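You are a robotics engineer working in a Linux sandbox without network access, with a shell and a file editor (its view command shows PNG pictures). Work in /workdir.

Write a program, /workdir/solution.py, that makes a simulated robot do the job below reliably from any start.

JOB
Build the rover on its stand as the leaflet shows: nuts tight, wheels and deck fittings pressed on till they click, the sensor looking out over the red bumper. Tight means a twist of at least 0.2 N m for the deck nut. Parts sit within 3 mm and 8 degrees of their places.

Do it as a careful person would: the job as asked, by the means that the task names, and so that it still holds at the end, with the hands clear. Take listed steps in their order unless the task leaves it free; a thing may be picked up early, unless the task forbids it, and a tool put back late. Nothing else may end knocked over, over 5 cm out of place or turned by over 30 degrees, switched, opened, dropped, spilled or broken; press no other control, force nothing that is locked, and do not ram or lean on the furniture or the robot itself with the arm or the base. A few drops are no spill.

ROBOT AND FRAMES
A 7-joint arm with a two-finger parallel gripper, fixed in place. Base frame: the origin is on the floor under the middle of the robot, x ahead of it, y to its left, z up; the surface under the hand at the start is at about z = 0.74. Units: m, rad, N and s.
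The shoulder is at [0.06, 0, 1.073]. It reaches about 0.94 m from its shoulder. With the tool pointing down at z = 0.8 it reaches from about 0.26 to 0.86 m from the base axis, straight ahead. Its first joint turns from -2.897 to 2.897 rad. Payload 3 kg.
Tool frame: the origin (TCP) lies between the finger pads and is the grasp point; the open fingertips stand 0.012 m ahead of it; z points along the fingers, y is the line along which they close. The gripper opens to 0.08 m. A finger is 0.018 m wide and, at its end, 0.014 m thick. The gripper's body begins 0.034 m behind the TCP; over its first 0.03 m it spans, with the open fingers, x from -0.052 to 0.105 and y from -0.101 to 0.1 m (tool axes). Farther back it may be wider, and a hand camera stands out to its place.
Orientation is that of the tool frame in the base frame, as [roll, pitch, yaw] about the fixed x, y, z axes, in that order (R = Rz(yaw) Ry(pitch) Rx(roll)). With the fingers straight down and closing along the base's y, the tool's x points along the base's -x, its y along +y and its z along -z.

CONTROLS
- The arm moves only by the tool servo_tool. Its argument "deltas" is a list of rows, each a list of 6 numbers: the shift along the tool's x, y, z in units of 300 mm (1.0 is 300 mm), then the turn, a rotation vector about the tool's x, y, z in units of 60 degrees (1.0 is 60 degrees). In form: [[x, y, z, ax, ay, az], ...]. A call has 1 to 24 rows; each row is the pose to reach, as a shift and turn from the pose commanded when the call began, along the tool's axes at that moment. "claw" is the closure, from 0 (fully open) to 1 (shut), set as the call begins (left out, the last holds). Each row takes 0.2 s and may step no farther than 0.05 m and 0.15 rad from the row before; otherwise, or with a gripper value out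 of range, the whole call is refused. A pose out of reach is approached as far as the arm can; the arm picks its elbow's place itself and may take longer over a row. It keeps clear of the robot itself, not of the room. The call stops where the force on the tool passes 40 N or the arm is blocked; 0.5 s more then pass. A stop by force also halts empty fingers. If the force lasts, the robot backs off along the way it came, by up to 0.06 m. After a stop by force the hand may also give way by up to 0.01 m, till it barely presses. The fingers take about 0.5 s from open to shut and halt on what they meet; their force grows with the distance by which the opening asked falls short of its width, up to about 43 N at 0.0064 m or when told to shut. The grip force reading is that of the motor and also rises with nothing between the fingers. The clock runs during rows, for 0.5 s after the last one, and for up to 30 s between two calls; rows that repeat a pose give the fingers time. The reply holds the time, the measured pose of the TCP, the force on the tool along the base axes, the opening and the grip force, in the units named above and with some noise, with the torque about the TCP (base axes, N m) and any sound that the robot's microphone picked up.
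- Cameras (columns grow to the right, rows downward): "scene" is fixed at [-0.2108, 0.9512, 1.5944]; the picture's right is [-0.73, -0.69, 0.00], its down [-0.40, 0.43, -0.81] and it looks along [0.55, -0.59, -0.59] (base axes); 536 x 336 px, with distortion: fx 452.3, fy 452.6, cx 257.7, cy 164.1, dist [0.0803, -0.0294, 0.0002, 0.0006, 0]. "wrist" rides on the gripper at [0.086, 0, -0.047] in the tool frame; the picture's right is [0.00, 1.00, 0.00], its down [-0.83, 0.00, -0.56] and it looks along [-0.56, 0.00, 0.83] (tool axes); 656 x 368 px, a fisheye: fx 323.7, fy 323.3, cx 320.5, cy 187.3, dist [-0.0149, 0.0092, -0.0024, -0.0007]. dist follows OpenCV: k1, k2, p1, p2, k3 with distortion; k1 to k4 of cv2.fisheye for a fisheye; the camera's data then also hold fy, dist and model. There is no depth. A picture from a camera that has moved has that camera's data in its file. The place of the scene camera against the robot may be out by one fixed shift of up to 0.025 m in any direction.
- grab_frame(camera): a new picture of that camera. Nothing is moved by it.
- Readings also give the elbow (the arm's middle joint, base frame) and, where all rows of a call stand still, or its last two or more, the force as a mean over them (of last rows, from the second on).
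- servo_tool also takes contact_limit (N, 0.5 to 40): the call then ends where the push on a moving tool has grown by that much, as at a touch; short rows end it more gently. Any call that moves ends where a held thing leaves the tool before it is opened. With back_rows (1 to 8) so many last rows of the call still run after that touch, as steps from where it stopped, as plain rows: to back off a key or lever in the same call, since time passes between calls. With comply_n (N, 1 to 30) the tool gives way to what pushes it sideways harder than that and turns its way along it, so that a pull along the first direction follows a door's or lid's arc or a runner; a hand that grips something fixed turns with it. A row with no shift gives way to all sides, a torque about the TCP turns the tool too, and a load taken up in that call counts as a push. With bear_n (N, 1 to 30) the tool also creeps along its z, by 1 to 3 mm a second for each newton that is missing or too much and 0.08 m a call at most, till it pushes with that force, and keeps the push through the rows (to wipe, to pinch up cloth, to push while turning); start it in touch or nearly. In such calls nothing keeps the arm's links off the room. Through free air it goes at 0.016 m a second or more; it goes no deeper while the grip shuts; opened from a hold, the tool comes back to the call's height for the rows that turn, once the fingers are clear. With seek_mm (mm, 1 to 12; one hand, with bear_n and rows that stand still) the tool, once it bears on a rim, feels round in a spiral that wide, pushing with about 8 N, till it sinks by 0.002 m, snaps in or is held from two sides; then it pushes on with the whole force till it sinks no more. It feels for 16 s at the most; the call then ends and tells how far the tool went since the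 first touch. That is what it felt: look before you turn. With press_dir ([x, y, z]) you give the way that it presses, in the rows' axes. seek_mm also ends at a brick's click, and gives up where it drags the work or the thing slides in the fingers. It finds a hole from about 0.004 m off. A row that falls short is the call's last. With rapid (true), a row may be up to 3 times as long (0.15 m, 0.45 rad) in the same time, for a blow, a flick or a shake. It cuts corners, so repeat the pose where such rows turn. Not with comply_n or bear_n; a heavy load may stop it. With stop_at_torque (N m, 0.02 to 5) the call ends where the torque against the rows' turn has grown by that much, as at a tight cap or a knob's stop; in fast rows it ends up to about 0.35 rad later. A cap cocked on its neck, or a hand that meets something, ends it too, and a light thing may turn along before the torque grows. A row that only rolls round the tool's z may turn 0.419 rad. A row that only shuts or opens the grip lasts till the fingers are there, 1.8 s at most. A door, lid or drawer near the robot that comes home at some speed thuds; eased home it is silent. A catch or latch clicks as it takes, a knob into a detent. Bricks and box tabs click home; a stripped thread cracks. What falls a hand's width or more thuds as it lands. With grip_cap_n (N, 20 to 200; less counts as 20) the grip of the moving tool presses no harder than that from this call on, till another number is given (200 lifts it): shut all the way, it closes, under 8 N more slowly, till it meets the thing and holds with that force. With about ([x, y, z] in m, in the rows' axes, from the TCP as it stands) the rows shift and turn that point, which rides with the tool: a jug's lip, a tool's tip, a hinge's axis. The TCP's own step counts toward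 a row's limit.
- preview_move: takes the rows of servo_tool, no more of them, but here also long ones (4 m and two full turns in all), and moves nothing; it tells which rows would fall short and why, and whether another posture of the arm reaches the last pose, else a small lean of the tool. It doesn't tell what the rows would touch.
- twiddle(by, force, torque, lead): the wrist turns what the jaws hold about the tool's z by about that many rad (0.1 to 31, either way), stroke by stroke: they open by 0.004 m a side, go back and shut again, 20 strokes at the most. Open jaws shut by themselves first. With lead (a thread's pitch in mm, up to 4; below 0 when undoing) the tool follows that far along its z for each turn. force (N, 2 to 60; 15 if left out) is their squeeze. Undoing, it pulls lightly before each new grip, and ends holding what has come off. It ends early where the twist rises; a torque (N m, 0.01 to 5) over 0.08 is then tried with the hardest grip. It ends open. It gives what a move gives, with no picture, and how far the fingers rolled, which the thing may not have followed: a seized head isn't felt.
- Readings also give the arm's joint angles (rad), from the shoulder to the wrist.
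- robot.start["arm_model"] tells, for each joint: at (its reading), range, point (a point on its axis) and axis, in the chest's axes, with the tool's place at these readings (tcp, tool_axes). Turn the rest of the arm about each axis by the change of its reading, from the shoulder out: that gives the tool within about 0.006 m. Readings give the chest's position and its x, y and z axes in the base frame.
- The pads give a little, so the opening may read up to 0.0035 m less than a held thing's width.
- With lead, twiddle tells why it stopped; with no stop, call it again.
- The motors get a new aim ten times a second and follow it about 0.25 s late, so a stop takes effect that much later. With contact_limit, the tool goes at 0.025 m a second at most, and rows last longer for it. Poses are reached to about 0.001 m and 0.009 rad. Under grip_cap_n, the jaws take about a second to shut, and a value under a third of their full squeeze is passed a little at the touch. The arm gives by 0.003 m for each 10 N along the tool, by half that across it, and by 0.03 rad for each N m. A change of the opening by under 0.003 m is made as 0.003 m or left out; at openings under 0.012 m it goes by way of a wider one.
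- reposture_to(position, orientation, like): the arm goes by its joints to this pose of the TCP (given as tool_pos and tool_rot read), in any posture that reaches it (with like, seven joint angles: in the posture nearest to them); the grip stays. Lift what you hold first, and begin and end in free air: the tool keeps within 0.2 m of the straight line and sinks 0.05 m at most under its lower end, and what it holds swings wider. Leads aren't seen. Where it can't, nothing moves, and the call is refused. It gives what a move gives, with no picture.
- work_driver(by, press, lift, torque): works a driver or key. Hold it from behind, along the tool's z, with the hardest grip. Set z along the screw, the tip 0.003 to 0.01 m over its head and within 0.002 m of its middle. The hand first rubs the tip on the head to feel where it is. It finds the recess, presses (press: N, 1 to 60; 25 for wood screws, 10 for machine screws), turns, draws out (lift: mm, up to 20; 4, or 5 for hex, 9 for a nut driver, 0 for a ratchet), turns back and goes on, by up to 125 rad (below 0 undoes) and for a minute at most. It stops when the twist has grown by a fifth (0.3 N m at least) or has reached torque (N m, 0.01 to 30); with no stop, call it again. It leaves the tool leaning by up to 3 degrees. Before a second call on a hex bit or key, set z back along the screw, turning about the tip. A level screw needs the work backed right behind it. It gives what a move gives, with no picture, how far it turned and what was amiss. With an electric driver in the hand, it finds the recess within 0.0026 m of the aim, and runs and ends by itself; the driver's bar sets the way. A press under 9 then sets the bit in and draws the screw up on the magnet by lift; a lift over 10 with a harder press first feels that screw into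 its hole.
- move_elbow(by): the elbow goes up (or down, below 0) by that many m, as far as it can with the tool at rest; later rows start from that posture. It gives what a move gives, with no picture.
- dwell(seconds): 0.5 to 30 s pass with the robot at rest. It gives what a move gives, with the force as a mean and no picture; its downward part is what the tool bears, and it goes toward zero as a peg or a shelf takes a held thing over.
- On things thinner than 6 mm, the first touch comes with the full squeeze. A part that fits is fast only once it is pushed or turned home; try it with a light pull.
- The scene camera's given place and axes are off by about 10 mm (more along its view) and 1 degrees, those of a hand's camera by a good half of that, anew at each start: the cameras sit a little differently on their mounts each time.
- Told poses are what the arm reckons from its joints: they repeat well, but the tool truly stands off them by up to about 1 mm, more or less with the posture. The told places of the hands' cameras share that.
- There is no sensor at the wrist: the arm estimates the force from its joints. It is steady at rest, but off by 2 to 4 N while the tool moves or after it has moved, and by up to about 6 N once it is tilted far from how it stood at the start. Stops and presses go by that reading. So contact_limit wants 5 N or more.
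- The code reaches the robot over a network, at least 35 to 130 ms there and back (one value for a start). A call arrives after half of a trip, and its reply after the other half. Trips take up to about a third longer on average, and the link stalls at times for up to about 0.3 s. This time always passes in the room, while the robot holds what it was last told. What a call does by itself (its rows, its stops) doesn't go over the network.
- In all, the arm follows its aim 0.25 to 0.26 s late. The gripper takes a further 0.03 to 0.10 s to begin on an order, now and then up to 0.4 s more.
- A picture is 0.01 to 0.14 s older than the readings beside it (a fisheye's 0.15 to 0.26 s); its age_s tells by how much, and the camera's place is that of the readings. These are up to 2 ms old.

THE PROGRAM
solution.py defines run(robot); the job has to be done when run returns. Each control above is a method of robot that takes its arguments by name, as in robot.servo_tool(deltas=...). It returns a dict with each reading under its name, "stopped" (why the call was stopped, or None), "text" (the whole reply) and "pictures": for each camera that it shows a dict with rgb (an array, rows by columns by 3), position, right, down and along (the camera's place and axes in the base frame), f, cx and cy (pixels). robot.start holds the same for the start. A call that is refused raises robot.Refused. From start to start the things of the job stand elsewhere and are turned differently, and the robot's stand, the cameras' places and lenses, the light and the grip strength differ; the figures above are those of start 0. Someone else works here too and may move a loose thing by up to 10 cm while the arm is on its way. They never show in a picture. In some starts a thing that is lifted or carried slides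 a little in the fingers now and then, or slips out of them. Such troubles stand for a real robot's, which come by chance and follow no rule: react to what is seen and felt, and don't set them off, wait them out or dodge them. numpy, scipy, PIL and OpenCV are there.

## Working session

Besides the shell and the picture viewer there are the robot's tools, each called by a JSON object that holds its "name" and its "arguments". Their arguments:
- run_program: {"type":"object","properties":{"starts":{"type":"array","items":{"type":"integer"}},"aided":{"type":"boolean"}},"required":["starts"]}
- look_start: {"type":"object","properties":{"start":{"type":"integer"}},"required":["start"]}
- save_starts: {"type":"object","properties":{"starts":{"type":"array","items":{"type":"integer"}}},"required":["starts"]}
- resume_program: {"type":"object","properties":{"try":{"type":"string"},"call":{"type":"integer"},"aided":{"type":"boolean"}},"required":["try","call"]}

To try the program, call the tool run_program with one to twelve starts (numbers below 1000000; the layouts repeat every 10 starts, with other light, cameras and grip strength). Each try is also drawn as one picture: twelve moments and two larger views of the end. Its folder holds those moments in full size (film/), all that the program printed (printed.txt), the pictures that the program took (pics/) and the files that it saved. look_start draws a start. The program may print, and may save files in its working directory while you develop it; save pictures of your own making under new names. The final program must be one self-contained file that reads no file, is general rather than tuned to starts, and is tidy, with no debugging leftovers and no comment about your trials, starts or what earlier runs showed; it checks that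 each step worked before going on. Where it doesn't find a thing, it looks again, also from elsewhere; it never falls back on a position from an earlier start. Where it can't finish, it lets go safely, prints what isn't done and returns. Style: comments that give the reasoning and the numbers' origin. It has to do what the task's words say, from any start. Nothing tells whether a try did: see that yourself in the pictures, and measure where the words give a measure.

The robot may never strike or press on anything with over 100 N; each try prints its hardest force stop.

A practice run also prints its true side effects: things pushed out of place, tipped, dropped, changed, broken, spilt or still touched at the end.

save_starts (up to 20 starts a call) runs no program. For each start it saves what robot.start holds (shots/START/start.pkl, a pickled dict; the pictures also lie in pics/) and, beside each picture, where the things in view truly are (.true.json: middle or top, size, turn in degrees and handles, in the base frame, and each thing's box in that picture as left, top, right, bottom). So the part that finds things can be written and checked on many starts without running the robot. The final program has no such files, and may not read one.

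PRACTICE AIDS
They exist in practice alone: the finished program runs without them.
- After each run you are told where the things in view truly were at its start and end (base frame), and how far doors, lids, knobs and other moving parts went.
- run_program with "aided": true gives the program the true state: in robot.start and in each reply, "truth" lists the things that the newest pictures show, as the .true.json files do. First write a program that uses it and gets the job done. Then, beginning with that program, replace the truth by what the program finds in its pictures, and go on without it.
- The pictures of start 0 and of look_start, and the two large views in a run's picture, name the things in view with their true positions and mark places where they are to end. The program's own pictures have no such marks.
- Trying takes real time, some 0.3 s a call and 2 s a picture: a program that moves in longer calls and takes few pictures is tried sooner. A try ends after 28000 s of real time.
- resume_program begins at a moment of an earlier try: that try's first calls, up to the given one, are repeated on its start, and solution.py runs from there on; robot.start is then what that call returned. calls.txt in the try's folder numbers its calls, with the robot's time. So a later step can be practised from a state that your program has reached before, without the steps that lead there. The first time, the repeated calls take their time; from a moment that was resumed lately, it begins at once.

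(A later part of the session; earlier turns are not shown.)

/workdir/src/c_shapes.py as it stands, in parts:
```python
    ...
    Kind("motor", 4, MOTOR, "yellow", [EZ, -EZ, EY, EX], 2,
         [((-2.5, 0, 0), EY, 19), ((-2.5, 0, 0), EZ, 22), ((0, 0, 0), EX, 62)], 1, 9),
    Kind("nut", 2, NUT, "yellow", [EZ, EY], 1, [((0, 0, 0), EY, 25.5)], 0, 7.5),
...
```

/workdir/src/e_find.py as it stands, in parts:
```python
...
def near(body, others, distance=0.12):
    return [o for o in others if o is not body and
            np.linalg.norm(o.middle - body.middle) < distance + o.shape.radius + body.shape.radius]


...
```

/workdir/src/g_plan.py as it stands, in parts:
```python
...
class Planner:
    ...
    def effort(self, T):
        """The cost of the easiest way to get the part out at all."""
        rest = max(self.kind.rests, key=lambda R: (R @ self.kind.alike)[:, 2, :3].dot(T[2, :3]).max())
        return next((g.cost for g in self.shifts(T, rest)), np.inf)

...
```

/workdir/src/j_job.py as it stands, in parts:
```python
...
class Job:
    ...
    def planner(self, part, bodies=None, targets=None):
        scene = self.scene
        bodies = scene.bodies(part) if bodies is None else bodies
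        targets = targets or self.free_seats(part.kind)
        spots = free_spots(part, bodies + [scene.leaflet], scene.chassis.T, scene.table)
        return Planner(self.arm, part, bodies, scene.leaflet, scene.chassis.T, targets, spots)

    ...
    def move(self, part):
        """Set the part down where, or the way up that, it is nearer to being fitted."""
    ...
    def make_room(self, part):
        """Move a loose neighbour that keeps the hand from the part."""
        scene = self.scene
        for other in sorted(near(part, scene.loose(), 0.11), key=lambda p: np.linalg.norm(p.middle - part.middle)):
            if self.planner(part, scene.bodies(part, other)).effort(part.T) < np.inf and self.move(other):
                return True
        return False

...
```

```bash
cd /workdir; sed -i 's/((0, 0, 0), EX, 62)\], 1, 9)/((0, 0, 0), EX, 62)], 1, 11)/' src/c_shapes.py; python3 - <<'E'
p='src/j_job.py'; s=open(p).read()
s=s.replace('''        for other in sorted(near(part''','''        effort = self.planner(part).effort(part.T)
        for other in sorted(near(part''')
s=s.replace(".effort(part.T) < np.inf and self.move(other)",".effort(part.T) < effort - 0.3 and self.move(other)")
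open(p,'w').write(s)
E
export OMP_NUM_THREADS=1; (V=2 timeout 280 python3 dev/dry.py 0 > /tmp/a.txt 2>&1 &  V=2 timeout 280 python3 dev/dry.py 9 > /tmp/b.txt 2>&1; wait); cut -c1-220 /tmp/a.txt /tmp/b.txt
```

```text
layout 0
    MOVE sensor at [58. 70.] r0.41 lean 15 op+16 w22 cost 5.9 -> [  42. -220.] lean 15 t5.4 z [53, 81, 101, 123, 100, 80, 77, 49, 39, 31, 33] [20]
    MOVE power pack at [-117. -112.] r0.64 lean 10 op+16 w58 cost 2.2 -> [-165. -135.] lean 10 t1.8 z [33, 33, 33] [22]
    fit power pack at [-165. -135.] r0.70 lean 0 op+16 w34 cost 1.4 lean 0 t4.6 z [33, 33, 48, 83, 82, 103, 106, 120, 126, 87] [25]
    fit motor at [ 144. -132.] r0.44 lean 0 op+16 w19 cost 1.7 lean 0 t6.0 z [33, 33, 33, 33, 33, 33, 61, 83, 83, 83, 83, 81] [28]
    fit motor at [ 125. -205.] r0.51 lean 0 op+16 w19 cost 1.5 lean 0 t6.4 z [33, 33, 33, 33, 41, 81, 83, 83, 121, 126, 126, 107, 92] [31]
    MOVE motor at [ -81. -217.] r0.67 lean 0 op+16 w62 cost 2.3 -> [-120. -203.] lean 0 t1.0 z [33] [33]
    fit motor at [-120. -195.] r0.69 lean 0 op+16 w19 cost 1.5 lean 0 t6.4 z [33, 33, 33, 33, 33, 33, 41, 51, 91, 103, 103, 103, 85] [37]
    MOVE motor at [   2. -154.] r0.56 lean 10 op+16 w62 cost 3.0 -> [ -79. -158.] lean 10 t1.4 z [33, 33] [39]
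    fit motor at [ -75. -165.] r0.63 lean 0 op+16 w19 cost 1.4 lean 0 t5.8 z [33, 33, 52, 83, 103, 103, 103, 123, 126, 126, 107, 85] [43]
    fit spacer at [   7. -357.] r0.70 lean 0 op+16 w15 cost 0.8 lean 0 t5.4 z [33, 60, 66, 33, 33, 33, 33, 65, 97, 103, 119] [46]
    MOVE spacer at [  7. -65.] r0.51 lean 40 op+16 w15 cost 3.3 -> [ -45. -165.] lean 40 t1.6 z [33, 33, 33] [50]
    fit spacer at [ -45. -165.] r0.61 lean 0 op+16 w15 cost 0.8 lean 0 t2.8 z [33, 41, 71, 103, 103, 119] [55]
    fit deck at [-26. 181.] r0.48 lean 0 op+16 w30 cost 0.1 lean 0 t3.0 z [35, 62, 92, 101, 125, 115] [60]
    fit nut at [  4. 436.] r0.52 lean 0 op+16 w26 cost 1.0 lean 0 t6.6 z [33, 62, 69, 83, 78, 40, 33, 33, 33, 47, 76, 103, 107, 119] [62]
    fit nut at [-95. 276.] r0.56 lean 0 op+16 w26 cost 1.1 lean 0 t4.2 z [33, 33, 33, 33, 41, 76, 103, 124, 112] [65]
    fit wheel at [-78. 343.] r0.56 lean 0 op+16 w56 cost 0.8 lean 0 t3.2 z [37, 37, 37, 37, 37, 37, 37] [67]
    fit wheel at [ 21. 356.] r0.47 lean 0 op+16 w56 cost 0.8 lean 0 t3.2 z [37, 37, 37, 37, 37, 36, 37] [68]
    fit wheel at [-155. -357.] r0.81 lean 0 op+16 w56 cost 0.7 lean 0 t3.2 z [37, 37, 37, 37, 37, 37, 37] [70]
    fit wheel at [ -68. -308.] r0.72 lean 0 op+16 w56 cost 0.6 lean 0 t3.0 z [37, 37, 37, 37, 37, 37] [72]
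    MOVE control unit at [-97.  69.] r0.56 lean 40 op+16 w56 cost 4.3 -> [-60. 180.] lean 40 t2.0 z [41, 33, 33, 33] [75]
    fit control unit at [-60. 180.] r0.52 lean 0 op+16 w56 cost 3.4 lean 0 t3.0 z [51, 75, 108, 125, 125, 117] [78]
    MOVE beacon at [ -2. 285.] r0.47 lean 0 op+16 w16 cost 0.7 -> [ -0. 228.] lean 0 t2.8 z [33, 33, 33, 33, 33, 33] [82]
    MOVE beacon at [ -0. 240.] r0.46 lean 55 op+16 w16 cost 6.9 -> [ -0. 240.] lean 35 t10.0 z [31, 36, 38, 49, 53, 62, 62, 62, 62, 48, 48, 48, 48, 37, 38, 38, 39, 39, 32, 32, 33] [86]
    fit beacon at [ -0. 240.] r0.46 lean 0 op+16 w16 cost 0.5 lean 0 t4.2 z [33, 39, 65, 66, 103, 109, 126, 126, 108] [91]
[0 t0 c96] travel: no way 0
    MOVE beacon at [165. -58.] r0.38 lean 10 op+16 w16 cost 3.9 -> [ -95. -159.] lean 10 t4.0 z [41, 83, 103, 103, 83, 67, 66, 52, 33] [102]
    MOVE beacon at [-105. -165.] r0.66 lean 35 op+16 w16 cost 5.7 -> [-105. -165.] lean 55 t4.2 z [33, 40, 50, 48, 61, 61, 47, 37, 31] [107]
    fit beacon at [-105. -165.] r0.66 lean 0 op+16 w16 cost 0.5 lean 0 t4.0 z [36, 49, 88, 123, 103, 126, 126, 126, 113] [113]
    MOVE sensor at [  30. -240.] r0.60 lean 40 op+16 w46 cost 2.7 -> [  44. -195.] lean 46 t4.6 z [31, 36, 41, 39, 45, 46, 30, 29, 30, 31] [115]
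    fit sensor at [  45. -195.] r0.56 lean 0 op+16 w46 cost 0.7 lean 0 t3.2 z [33, 45, 83, 117, 126, 126, 114] [119]
done 0 bad 0 takes 29 simt 388 cpu 119 maxtravelcpu 6.1 carry rows 471 z pct [ 33.  48.  91. 126. 127.]
layout 9
    MOVE sensor at [49. 89.] r0.62 lean 10 op+16 w43 cost 6.5 -> [ -21. -173.] lean 10 t5.4 z [53, 82, 85, 121, 102, 105, 82, 70, 40, 32, 33] [21]
    fit power pack at [-138.  -78.] r0.80 lean 0 op+16 w34 cost 1.4 lean 0 t3.4 z [51, 83, 83, 122, 126, 126, 87] [25]
    fit motor at [  75. -189.] r0.60 lean 0 op+16 w19 cost 1.6 lean 0 t3.6 z [33, 41, 52, 83, 97, 126, 108, 85] [27]
    fit motor at [  76. -260.] r0.63 lean 0 op+16 w19 cost 1.5 lean 0 t3.2 z [33, 41, 41, 41, 52, 79, 85] [28]
    MOVE motor at [  -1. -121.] r0.66 lean 5 op+16 w62 cost 3.6 -> [  69. -159.] lean 5 t2.0 z [33, 33, 33, 33] [30]
    fit motor at [  75. -165.] r0.60 lean 0 op+16 w19 cost 1.4 lean 0 t2.2 z [33, 39, 74, 81] [32]
    MOVE motor at [ -51. -245.] r0.74 lean 0 op+16 w62 cost 2.6 -> [  73. -173.] lean 0 t2.2 z [33, 41, 41, 33] [34]
    fit motor at [  75. -165.] r0.60 lean 0 op+16 w19 cost 1.5 lean 0 t3.6 z [33, 41, 66, 95, 103, 126, 108, 85] [37]
    fit spacer at [ 146. -184.] r0.54 lean 0 op+16 w15 cost 0.8 lean 0 t3.0 z [33, 41, 57, 83, 103, 113] [39]
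    MOVE spacer at [115. -25.] r0.54 lean 20 op+16 w15 cost 2.7 -> [  90. -165.] lean 20 t2.6 z [54, 81, 53, 33, 33] [42]
    fit spacer at [  90. -165.] r0.58 lean 0 op+16 w15 cost 0.8 lean 0 t3.0 z [33, 41, 54, 88, 103, 108] [46]
    fit deck at [-71. 196.] r0.76 lean 0 op+16 w30 cost 0.1 lean 0 t3.6 z [47, 88, 103, 125, 125, 125, 117, 119] [53]
    fit nut at [106. 387.] r0.68 lean 0 op+16 w26 cost 1.1 lean 0 t5.8 z [33, 49, 80, 83, 66, 33, 33, 38, 69, 103, 104, 119] [55]
    fit nut at [-168.   26.] r0.83 lean 0 op+16 w26 cost 1.9 lean 0 t3.4 z [50, 52, 86, 103, 110, 126, 111] [59]
    fit wheel at [146. 309.] r0.61 lean 0 op+16 w56 cost 0.8 lean 15 t2.8 z [37, 37, 37, 37, 37, 37] [60]
    fit wheel at [ -23. -320.] r0.74 lean 0 op+16 w56 cost 0.6 lean 0 t2.8 z [37, 37, 37, 37, 37, 37] [62]
    fit wheel at [ 50. 283.] r0.68 lean 0 op+16 w56 cost 0.8 lean 0 t2.8 z [37, 37, 37, 37, 37, 37] [64]
    MOVE wheel at [-120. -342.] r0.84 lean 20 op+16 w20 cost 2.2 -> [ 105. -165.] lean 5 t3.4 z [33, 33, 33, 33, 41, 33, 33] [67]
    fit wheel at [ 105. -165.] r0.57 lean 0 op+16 w56 cost 0.7 lean 0 t1.4 z [33, 33] [69]
    MOVE control unit at [149. 148.] r0.53 lean 0 op+16 w44 cost 0.3 -> [120. 165.] lean 0 t1.6 z [33, 33, 33] [70]
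    fit control unit at [120. 165.] r0.57 lean 0 op+16 w56 cost 1.6 lean 0 t4.0 z [33, 48, 70, 110, 126, 126, 126, 115, 121] [73]
    MOVE beacon at [-43. 387.] r0.81 lean 0 op+16 w16 cost 0.9 -> [ 33. 154.] lean 0 t3.0 z [33, 33, 33, 33, 33, 33] [76]
    MOVE beacon at [ 30. 165.] r0.65 lean 55 op+16 w16 cost 6.0 -> [ 30. 165.] lean 35 t7.0 z [31, 38, 49, 63, 62, 62, 62, 62, 63, 51, 50, 39, 40, 32, 33] [80]
    fit beacon at [ 30. 165.] r0.65 lean 0 op+16 w16 cost 0.5 lean 0 t2.8 z [44, 68, 103, 126, 110, 113] [85]
    MOVE beacon at [-49. 340.] r0.79 lean 0 op+16 w16 cost 0.9 -> [ 82. 172.] lean 0 t3.4 z [33, 33, 33, 33, 33, 33, 33] [89]
    MOVE beacon at [ 90. 180.] r0.60 lean 35 op+16 w16 cost 7.5 -> [135. 150.] lean 55 t4.4 z [33, 41, 52, 64, 63, 62, 61, 48, 30, 33] [92]
    fit beacon at [135. 150.] r0.55 lean 0 op+16 w16 cost 0.5 lean 0 t3.0 z [33, 55, 91, 126, 126, 110] [96]
    MOVE sensor at [ -15. -195.] r0.69 lean 45 op+16 w46 cost 2.9 -> [  74. -180.] lean 41 t4.2 z [31, 34, 41, 36, 33, 30, 29, 30, 31] [98]
    fit sensor at [  75. -180.] r0.60 lean 0 op+7 w46 cost 2.7 lean 0 t3.0 z [33, 59, 83, 122, 126, 116] [103]
done 9 bad 0 takes 29 simt 369 cpu 103 maxtravelcpu 6.2 carry rows 387 z pct [ 33.  50.  89. 126. 127.]
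```

```bash
cd /workdir && ls && wc -l src/* && ls dev runs
```

```text
dev
pics
runs
shots
solution.py
src
src_bak1
src_bak2
start0
v
    95 src/a_geom.py
   204 src/b_solid.py
   130 src/c_shapes.py
   204 src/d_picture.py
   301 src/e_find.py
   313 src/f_arm.py
   262 src/g_plan.py
   202 src/h_scene.py
   215 src/i_job.py
   164 src/j_job.py
   128 src/z_dev.py
  2218 total
dev:
ba.py
base.py
brief.sh
build.py
cal.pkl
dry.py
ds.py
e1.py
e2.py
e3.py
e4.py
e5.py
fing.pkl
he0.pkl
kin.py
layouts.json
lib.py
mont.py
parts.pkl
pfit.py
rect.py
s.py
show.py
sim.py
t1.py
t10.py
t11.py
t12.py
t13.py
t2.py
t20.py
t21.py
t22.py
t23.py
t24.py
t25.py
t26.py
t3.py
t4.py
t5.py
t6.py
t7.py
t8.py
t9.py
top.py
truth.json
truth.py
worlds.pkl

runs:
002_start1
003_start0
005_start0
006_start0
007_start0
007_start1
007_start12
007_start23
007_start29
007_start38
007_start4
007_start5
007_start6
007_start7
008_start5
009_start0
009_start1
009_start2
009_start3
009_start4
010_start0
011_start0
012_start0
013_start0
014_start0
015_start100
015_start103
015_start105
015_start107
015_start109
```

```bash
cd /workdir && cat src/a_geom.py src/b_solid.py src/c_shapes.py
```

```text
import functools
import heapq
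import itertools
import time

import cv2
import numpy as np
from scipy.spatial.transform import Rotation

# ---------------------------------------------------------------------------
# Poses are 4 x 4 matrices.  Lengths are metres, except in the shape tables.
# ---------------------------------------------------------------------------
MM = 0.001
DEG = np.pi / 180
EX, EY, EZ = np.eye(3)


def unit(v):
    v = np.asarray(v, float)
    return v / np.maximum(np.linalg.norm(v, axis=-1, keepdims=True), 1e-12)


def pose(p=(0, 0, 0), R=None):
    T = np.eye(4)
    T[:3, 3] = p
    if R is not None:
        T[:3, :3] = R
    return T


def shift(x=0.0, y=0.0, z=0.0):
    return pose((x, y, z))


def turn(vector):
    return pose(R=cv2.Rodrigues(np.asarray(vector, float))[0])


def rot_x(a):
    return turn(a * EX)


def rot_y(a):
    return turn(a * EY)


def rot_z(a):
    return turn(a * EZ)


def inv(T):
    return pose(-T[:3, :3].T @ T[:3, 3], T[:3, :3].T)


def apply(T, points):
    return np.asarray(points, float) @ T[:3, :3].T + T[:3, 3]


def moved(T, offset):
    """T displaced along the base axes."""
    return pose(T[:3, 3] + offset, T[:3, :3])


def rotvec(T):
    return Rotation.from_matrix(T[:3, :3]).as_rotvec()


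def gap(A, B):
    """Distance and angle between two poses."""
    D = inv(A) @ B
    return np.linalg.norm(D[:3, 3]), np.linalg.norm(rotvec(D))


def blend(A, B, t):
    D = inv(A) @ B
    return A @ pose(t * D[:3, 3]) @ turn(t * rotvec(D))


def heading(v):
    return np.arctan2(v[1], v[0])


def level(a):
    return np.array([np.cos(a), np.sin(a), 0.0])


def wrap(a):
    return (a + np.pi) % (2 * np.pi) - np.pi


def frame(z, x, p=(0, 0, 0)):
    """The pose with this z axis whose x axis is as near to x as it can be."""
    z = unit(z)
    x = unit(x - z * (z @ x))
    return pose(p, np.stack([x, np.cross(z, x), z], 1))


# ---------------------------------------------------------------------------
# Solids.  Every thing is a few boxes, rods and balls.  The same shapes serve
# to predict edges in a picture and to keep the hand clear.
# ---------------------------------------------------------------------------
TABLE_Z = 0.7405

# Colours (R, G, B) of upward faces in a picture scaled so that the table is 1, 1, 1.
PAINT = {
    "table": (1.0, 1.0, 1.0),
    "blue": (0.25, 0.5, 1.05),
    "orange": (1.55, 0.66, 0.17),
    "red": (1.4, 0.25, 0.22),
    "yellow": (1.5, 1.15, 0.2),
    "brass": (1.15, 0.78, 0.12),
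    "green": (0.2, 0.75, 0.28),
    "wood": (1.3, 1.0, 0.6),
    "black": (0.3, 0.3, 0.3),
    "white": (1.4, 1.4, 1.38),
    "label": (1.4, 1.4, 1.38),
    "steel": (1.2, 1.2, 1.2),
    "paper": (1.5, 1.5, 1.45),
    "hole": (0.3, 0.3, 0.3),
    "hand": (0.5, 0.5, 0.5),
}
COLOUR = {name: i for i, name in enumerate(PAINT)}
RGB = np.array(list(PAINT.values()))


class Solid:
    def __init__(self, kind, colour, T, half, bevel=0.0):
        self.kind, self.colour, self.T = kind, COLOUR[colour], T
        self.half, self.bevel = np.asarray(half, float), bevel
        self.radius = np.linalg.norm(self.half)
        self.points = self.skin(np.clip(self.radius / 4, 3 * MM, 10 * MM))

    def distance(self, p):
        """Signed distance of points given in the solid's own frame."""
        if self.kind == "ball":
            return np.linalg.norm(p, axis=-1) - self.half[0]
        if self.kind == "rod":
            q = np.stack([np.hypot(p[..., 0], p[..., 1]), np.abs(p[..., 2])], -1) - self.half[1:]
        else:
            q = np.abs(p) - self.half
        return np.linalg.norm(np.maximum(q, 0), axis=-1) + np.minimum(q.max(-1), 0)

    def hit(self, o, d):
        """Depth (inf for a miss) and normal where the rays from o along d enter."""
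        d = np.where(np.abs(d) < 1e-9, 1e-9, d)
        t0, t1 = (-self.half - o) / d, (self.half - o) / d
        near, far = np.minimum(t0, t1), np.maximum(t0, t1)
        normal = -np.sign(d) * np.eye(3)[near.argmax(1)]
        near, far = near.max(1), far.min(1)
        if self.kind != "box":
            round_axes = np.array([1, 1, self.kind == "ball"])
            e, c = d * round_axes, o * round_axes
            a, b = (e * e).sum(1), e @ c
            root = b * b - a * (c @ c - self.half[0] ** 2)
            width = np.sqrt(np.maximum(root, 0))
            enter, leave = (-b - width) / a, (-b + width) / a
            side = enter >= near
            normal[side] = (c + e[side] * enter[side, None]) / self.half[0]
            near, far = np.maximum(near, enter), np.where(root > 0, np.minimum(far, leave), -1)
        return np.where((near < far) & (near > 0), near, np.inf), normal

    def edges(self, step):
        """Points along the fixed edges, with the normals of the two faces that meet there."""
        rows = [np.zeros((0, 9))]
        if self.kind == "box":
            for a, s, t in itertools.product(range(3), (-1, 1), (-1, 1)):
                along, n1, n2 = np.roll(np.eye(3), -a, 0) * [[1], [s], [t]]
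                u = spread(self.half[a] - self.bevel, step)
                p = (n1 + n2) * self.half + np.outer(u, along)
                rows.append(np.hstack([p, np.tile(np.r_[n1, n2], (len(p), 1))]))
        elif self.kind == "rod":
            out = ring(max(12, int(2 * np.pi * self.half[0] / step)))
            for s in (-1, 1):
                rows.append(np.hstack([(out + s * EZ) * self.half, out, np.tile(s * EZ, (len(out), 1))]))
        return np.vstack(rows)

    def limb(self, eye, step):
        """Points and tangents where the round surface turns away from the eye."""
        r = self.half[0]
        if self.kind == "ball":
            F = frame(eye, np.array([0.6, 0.48, 0.64]))[:3, :3]
            out = ring(int(2 * np.pi * r / step))
            return r * out @ F.T, np.cross(EZ, out) @ F.T
        reach = np.hypot(eye[0], eye[1])
        if self.kind == "box" or reach <= r:
            return np.zeros((0, 3)), np.zeros((0, 3))
        u = np.outer(spread(self.half[2] - self.bevel, step), EZ)
        p = np.vstack([r * level(heading(eye) + s * np.arccos(r / reach)) + u for s in (-1, 1)])
        return p, np.tile(EZ, (len(p), 1))

    def skin(self, step):
        """Points all over the surface, corners included."""
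        if self.kind == "box":
            axes = [np.linspace(-h, h, int(2 * h / step) + 2) for h in self.half]
            p = np.stack(np.meshgrid(*axes), -1).reshape(-1, 3)
            return p[(np.abs(p) > self.half - 1e-9).any(1)]
        r, h = self.half[1:]
        out = ring(max(8, int(2 * np.pi * r / step)))
        if self.kind == "ball":
            return np.vstack([r * (out * np.cos(a) + EZ * np.sin(a)) for a in np.linspace(-1.4, 1.4, 7)])
        side = [r * out + z * EZ for z in np.linspace(-h, h, int(2 * h / step) + 2)]
        ends = [k * ring(max(3, int(2 * np.pi * k / step))) + z * EZ
                for k in np.arange(r - step, 0, -step) for z in (-h, h)]
        return np.vstack(side + ends)


def spread(half, step):
    n = int(2 * half / step + 0.3)
    return (np.arange(n) - (n - 1) / 2) * step


def ring(n):
    a = np.arange(n) * 2 * np.pi / n
    return np.stack([np.cos(a), np.sin(a), 0 * a], 1)


def box(colour, x, y, z, bevel=0.0):
    """Each extent is (from, to) in mm, or one number for -it to +it."""
    low, high = np.array([sorted(e) if np.ndim(e) else (-e, e) for e in (x, y, z)]).T * MM
    return Solid("box", colour, pose((low + high) / 2), (high - low) / 2, bevel * MM)


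def rod(colour, radius, axis, span, at=(0, 0, 0), bevel=0.0):
    middle = (np.array(at) + np.mean(span) * axis) * MM
    half = np.array([radius, radius, np.ptp(span) / 2]) * MM
    return Solid("rod", colour, frame(axis, np.roll(axis, 1), middle), half, bevel * MM)


def ball(colour, radius, at):
    return Solid("ball", colour, pose(np.array(at) * MM), [radius * MM] * 3)


class Shape:
    def __init__(self, *solids):
        self.solids = solids
        self.points = np.vstack([apply(s.T, s.skin(3.5 * MM if s.radius < 0.15 else 10 * MM)) for s in solids])
        low, high = self.points.min(0), self.points.max(0)
        self.middle = (low + high) / 2
        self.radius = np.linalg.norm(self.points - self.middle, axis=1).max()
        self.step = np.clip(self.radius / 20, 1.2 * MM, 3 * MM)
        self.edges = [s.edges(self.step) for s in solids]

    def outline(self, eye):
        """Edge points that face the eye: sharp corner, rounded place, tangent, solid's number."""
        rows = []
        for i, (solid, edges) in enumerate(zip(self.solids, self.edges)):
            e = apply(inv(solid.T), eye)
            p, n1, n2 = np.split(edges, 3, 1)
            f1, f2 = (n1 * (e - p)).sum(1, keepdims=True), (n2 * (e - p)).sum(1, keepdims=True)
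            # On a rounded edge the outline lies where the normal is square to the view.
            m = unit(np.where(f1 * f2 < 0, n1 * np.abs(f2) + n2 * np.abs(f1), n1 + n2))
            keep = np.maximum(f1, f2)[:, 0] > 0
            limb, along = solid.limb(e, self.step)
            sharp = np.vstack([p[keep], limb])
            true = np.vstack([(p + solid.bevel * (m - n1 - n2))[keep], limb])
            along = np.vstack([np.cross(n1, n2)[keep], along]) @ solid.T[:3, :3].T
            rows.append(np.c_[apply(solid.T, sharp), apply(solid.T, true), along, np.full(len(sharp), i)])
        rows = np.vstack(rows)
        return rows[:, 0:3], rows[:, 3:6], rows[:, 6:9], rows[:, 9].astype(int)


class Body:
    """A shape at a pose in the base frame."""

    def __init__(self, shape, T):
        self.shape, self.T = shape, T

    @property
    def middle(self):
        return apply(self.T, self.shape.middle)

    def distance(self, points):
        p = apply(inv(self.T), points)
        return np.min([s.distance(apply(inv(s.T), p)) for s in self.shape.solids], 0)


def cast(bodies, eye, rays):
    """First hit of each ray: depth, colour, normal, and the numbers of the body and its solid."""
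    n = len(rays)
    depth = np.where(rays[:, 2] < 0, (TABLE_Z - 0.005 - eye[2]) / np.minimum(rays[:, 2], -1e-6), 9.0)
    colour, normal, owner = np.zeros(n, int), np.tile(EZ, (n, 1)), np.full((n, 2), -1)

    def passing(middle, radius):
        v = middle - eye
        return np.flatnonzero(rays @ v > np.sqrt(max(v @ v - radius ** 2, 0)) - 1e-9 - (v @ v < radius ** 2))

    for b, body in enumerate(bodies):
        if not len(passing(body.middle, body.shape.radius)):
            continue
        for s, solid in enumerate(body.shape.solids):
            T = body.T @ solid.T
            i = passing(T[:3, 3], solid.radius)
            if len(i):
                t, face = solid.hit((eye - T[:3, 3]) @ T[:3, :3], rays[i] @ T[:3, :3])
                first = t < depth[i]
                i = i[first]
                depth[i], colour[i], owner[i] = t[first], solid.colour, (b, s)
                normal[i] = face[first] @ T[:3, :3].T
    return depth, colour, normal, owner


def pocket(x, y, a, b):
    """Walls 3 mm thick and 6 mm high round a floor of 2a by 2b."""
    return [box("blue", (x - a - 3.1, x + a + 3.1), (y + s * b, y + s * (b + 3.1)), (0, 6.1)) for s in (-1, 1)] + \
           [box("blue", (x + s * a, x + s * (a + 3.1)), (y - b, y + b), (0, 6.1)) for s in (-1, 1)]


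CORNERS = list(itertools.product((1, -1), (1, -1)))
CHASSIS = Shape(
    box("blue", 83.9, 52.8, (-4, 0)),
    box("red", (77, 84), 45, (0, 14.2), 1),
    *pocket(0, 0, 29.35, 17.35),
    *[wall for sx, sy in CORNERS for wall in pocket(39 * sx, 40 * sy, 31.35, 9.85)],
    *[rod("blue", 2.7, EZ, (0, 22), (52 * s, 0, 0)) for s in (1, -1)],
    *[rod("steel", 3.1, EZ, (22, 39.6), (52 * s, 0, 0), 2) for s in (1, -1)],
    box("wood", 92, 45, (-9, -4)),
    box("wood", 18, 60, (-9, -4)),
    *[box("wood", (85 * s, 92 * s), 30, (-4, 1.8)) for s in (1, -1)],
    *[box("wood", 18, (54 * s, 60 * s), (-4, 1.8)) for s in (1, -1)])
STAND = Shape(box("wood", 70, 30, (-54, -9)))
DECK = Shape(
    box("orange", (-84, 108), 50, (0, 4)),
    box("black", 12.1, 15.1, (4, 20), 1),
    *[rod("hole", 3.5, EZ, (-0.02, 4.02), (52 * s, 0, 0)) for s in (1, -1)],
    *[rod("orange", 3.1, EZ, (4, 11.5), (95, 38 * s, 0)) for s in (1, -1)],
    box("orange", (91.5, 98.5), 5, (4, 12.5)))
PACK = Shape(box("black", 28.9, 16.9, 9.5, 1.5), box("label", 20, 13, (9.4, 9.52)))
MOTOR = Shape(
    box("yellow", (-31, 7.5), 9.4, 11, 1),
    box("steel", (7.5, 26.5), 8.5, 11, 3),
    box("black", (26.5, 30.7), 7.6, 9.3, 1),
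    rod("white", 3.9, EY, (9.4, 15.4), (-19.5, 0, 0)),
    rod("white", 2.8, EY, (15.4, 25.4), (-19.5, 0, 0), 0.5))
SPACER = Shape(rod("white", 7.4, EZ, (-11, 11)), rod("hole", 3.2, EZ, (-11.02, 11.02)))
NUT = Shape(rod("brass", 12.75, EZ, (-7, 7)), rod("hole", 3, EZ, (-7.02, 7.02)))
WHEEL = Shape(
    rod("black", 27.9, EZ, (-10, 10), bevel=3),
    rod("white", 20.5, EZ, (-10.02, 10.02)),
    rod("hole", 2.8, EZ, (-10.04, 0)),
    rod("red", 4.4, EZ, (0, 10.5)))
# One wheel's half of a cradle: the board and two chocks.
CRADLE = Shape(box("wood", 50, 20, (0, 5)), *[box("wood", (17 * s, 23 * s), 20, (5, 10)) for s in (1, -1)])
CONTROL = Shape(box("green", 21.8, 27.8, 11, 1.5), box("label", 18, 24, (10.9, 11.02)))
BEACON = Shape(rod("black", 8, EZ, (0, 9.2)), rod("red", 7.9, EZ, (9.2, 16)), ball("red", 7.88, (0, 0, 16)))
SENSOR = Shape(
    box("white", 10, 11, (0, 25.7), 0.5),
    box("white", (-8.6, 2.6), 23, (25.7, 46), 1.5),
    *[rod("steel", 7.3, EX, (2.6, 12.6), (0, 12.6 * s, 36)) for s in (1, -1)],
    *[rod("black", 6.6, EX, (2.6, 12.62), (0, 12.6 * s, 36)) for s in (1, -1)])
LEAFLET_WIDTH = 0.43
LEAFLET = Shape(box("paper", (-310, 0), 220, (-3, 0)))

# The hand in the tool frame: its tapering bar, the box opposite the camera, the camera, the wrist.
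PALM = Shape(
    box("hand", 20, 101, (-60, -34)),
    box("hand", 26, 102, (-85, -55)),
    box("hand", 32, 102, (-145, -80)),
    box("hand", (-52, -20), 20, (-82, -45)),
    box("hand", (20, 105), 22, (-90, -58)),
    box("hand", (72, 97), 22, (-60, -52)),
    box("hand", (72, 88), 22, (-52, -45)),
    box("hand", 48, 48, (-230, -110)))
# One finger, with its pad at y = 0.
FINGER = Shape(
    box("hand", 9, (0, 14.2), (-7, 12)),
    box("hand", 9.5, (2, 18), (-13, -7)),
    box("hand", 10, (5, 22.5), (-19, -13)),
    box("hand", 10.5, (9, 26), (-36, -19)))


def fingers(tool, opening):
    return [Body(FINGER, tool @ rot_z(a) @ shift(y=opening / 2)) for a in (0, np.pi)]


def resting(shape, T):
    """The shape turned as by T, lying on the table with its middle over the origin."""
    return moved(T, np.r_[-apply(T, shape.middle)[:2], TABLE_Z - apply(T, shape.points)[:, 2].min()])


class Kind:
    """What the parts of one kind have in common.

    key    the colour by which to spot one.
    ups    its own axes that may point up when it lies on the table; the first `usual` of
           them are how it is laid out, the others how it may lie after a fall.
    grips  (point in mm, closing axis, width in mm), the best first.
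    fold   in how many turns about its z it looks alike; 0 for a round part.
    rise   how many mm above the grip's point to hold it, so that the fingertips clear its seat."""

    def __init__(self, name, count, shape, key, ups, usual, grips, fold, rise=0):
        self.name, self.count, self.shape, self.key = name, count, shape, COLOUR[key]
        self.fold, self.rise = fold, rise * MM
        # The turns that leave it as it was; a nut and a spacer go on either way up.
        self.alike = np.array([rot_z(a * DEG) @ rot_x(b) for a in range(0, 360, 360 // (fold or 24))
                               for b in ((0, np.pi) if name in ("nut", "spacer") else (0,))])
        self.flips = [np.eye(4)]  # the turns after which it looks much the same from afar
        self.grips = [(np.array(point) * MM, axis, width * MM) for point, axis, width in grips]
        self.rests = [resting(shape, inv(frame(up, EX if abs(up[0]) < 0.5 else EZ))) for up in ups]
        self.laid, self.fallen = self.rests[:usual], self.rests[usual:]


# Laid face down, the sensor rests on its eyes and its foot, 4 degrees off level.
FACE_DOWN = np.array([-np.cos(4 * DEG), 0, np.sin(4 * DEG)])
KINDS = {k.name: k for k in (
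    Kind("deck", 1, DECK, "orange", [EZ], 1, [((0, 0, 19), EY, 30), ((0, 0, 19), EX, 24)], 1),
    Kind("wheel", 4, WHEEL, "black", [EZ, EY, -EZ], 0, [((0, 0, 0), EY, 56), ((0, 0, 0), EZ, 20)], 0, 5),
    Kind("control unit", 1, CONTROL, "green", [EZ, -EZ, EX, EY], 1, [((0, 0, 0), EX, 44), ((0, 0, 0), EY, 56)], 2, 4),
    Kind("power pack", 1, PACK, "black", [EZ, -EZ, EY, EX], 1, [((0, 0, 0), EY, 34), ((0, 0, 0), EX, 58)], 2, 11),
    Kind("motor", 4, MOTOR, "yellow", [EZ, -EZ, EY, EX], 2,
         [((-2.5, 0, 0), EY, 19), ((-2.5, 0, 0), EZ, 22), ((0, 0, 0), EX, 62)], 1, 11),
    Kind("nut", 2, NUT, "yellow", [EZ, EY], 1, [((0, 0, 0), EY, 25.5)], 0, 7.5),
    Kind("beacon", 2, BEACON, "red", [EY, EZ], 1, [((0, 0, 11), EY, 16), ((0, 0, 12), EZ, 24)], 0, 4),
    Kind("sensor", 1, SENSOR, "white", [FACE_DOWN, EZ, EX, -EZ], 1, [((-2, 0, 36), EY, 46), ((0, 0, 12), EY, 22)], 1, 4),
    Kind("spacer", 2, SPACER, "white", [EZ, EY], 1, [((0, 0, 0), EY, 14.8)], 0, 6))}
KINDS["wheel"].laid = [moved(KINDS["wheel"].rests[1], 5 * MM * EZ)]  # it stands on the board of its cradle
KINDS["wheel"].flips.append(rot_x(np.pi))
KINDS["motor"].flips.append(rot_x(np.pi))
ROVER = Kind("chassis", 1, CHASSIS, "blue", [EZ], 1, [], 1)
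ROVER.rests[0][2, 3] += 45 * MM  # the stand's pedestal


class Part(Body):
    def __init__(self, kind, T):
        super().__init__(kind.shape, T)
        self.kind, self.fitted = kind, False
        self.share = self.score = 0.0  # how well its edges were met, and how well it matched in all
        self.vouched = False  # whether it was seen from several sides after a trouble
        self.cleared = None  # the pose in which it was found to stay within reach as the rover grows
        self.failed = []  # the tool's poses in which taking it went wrong
```

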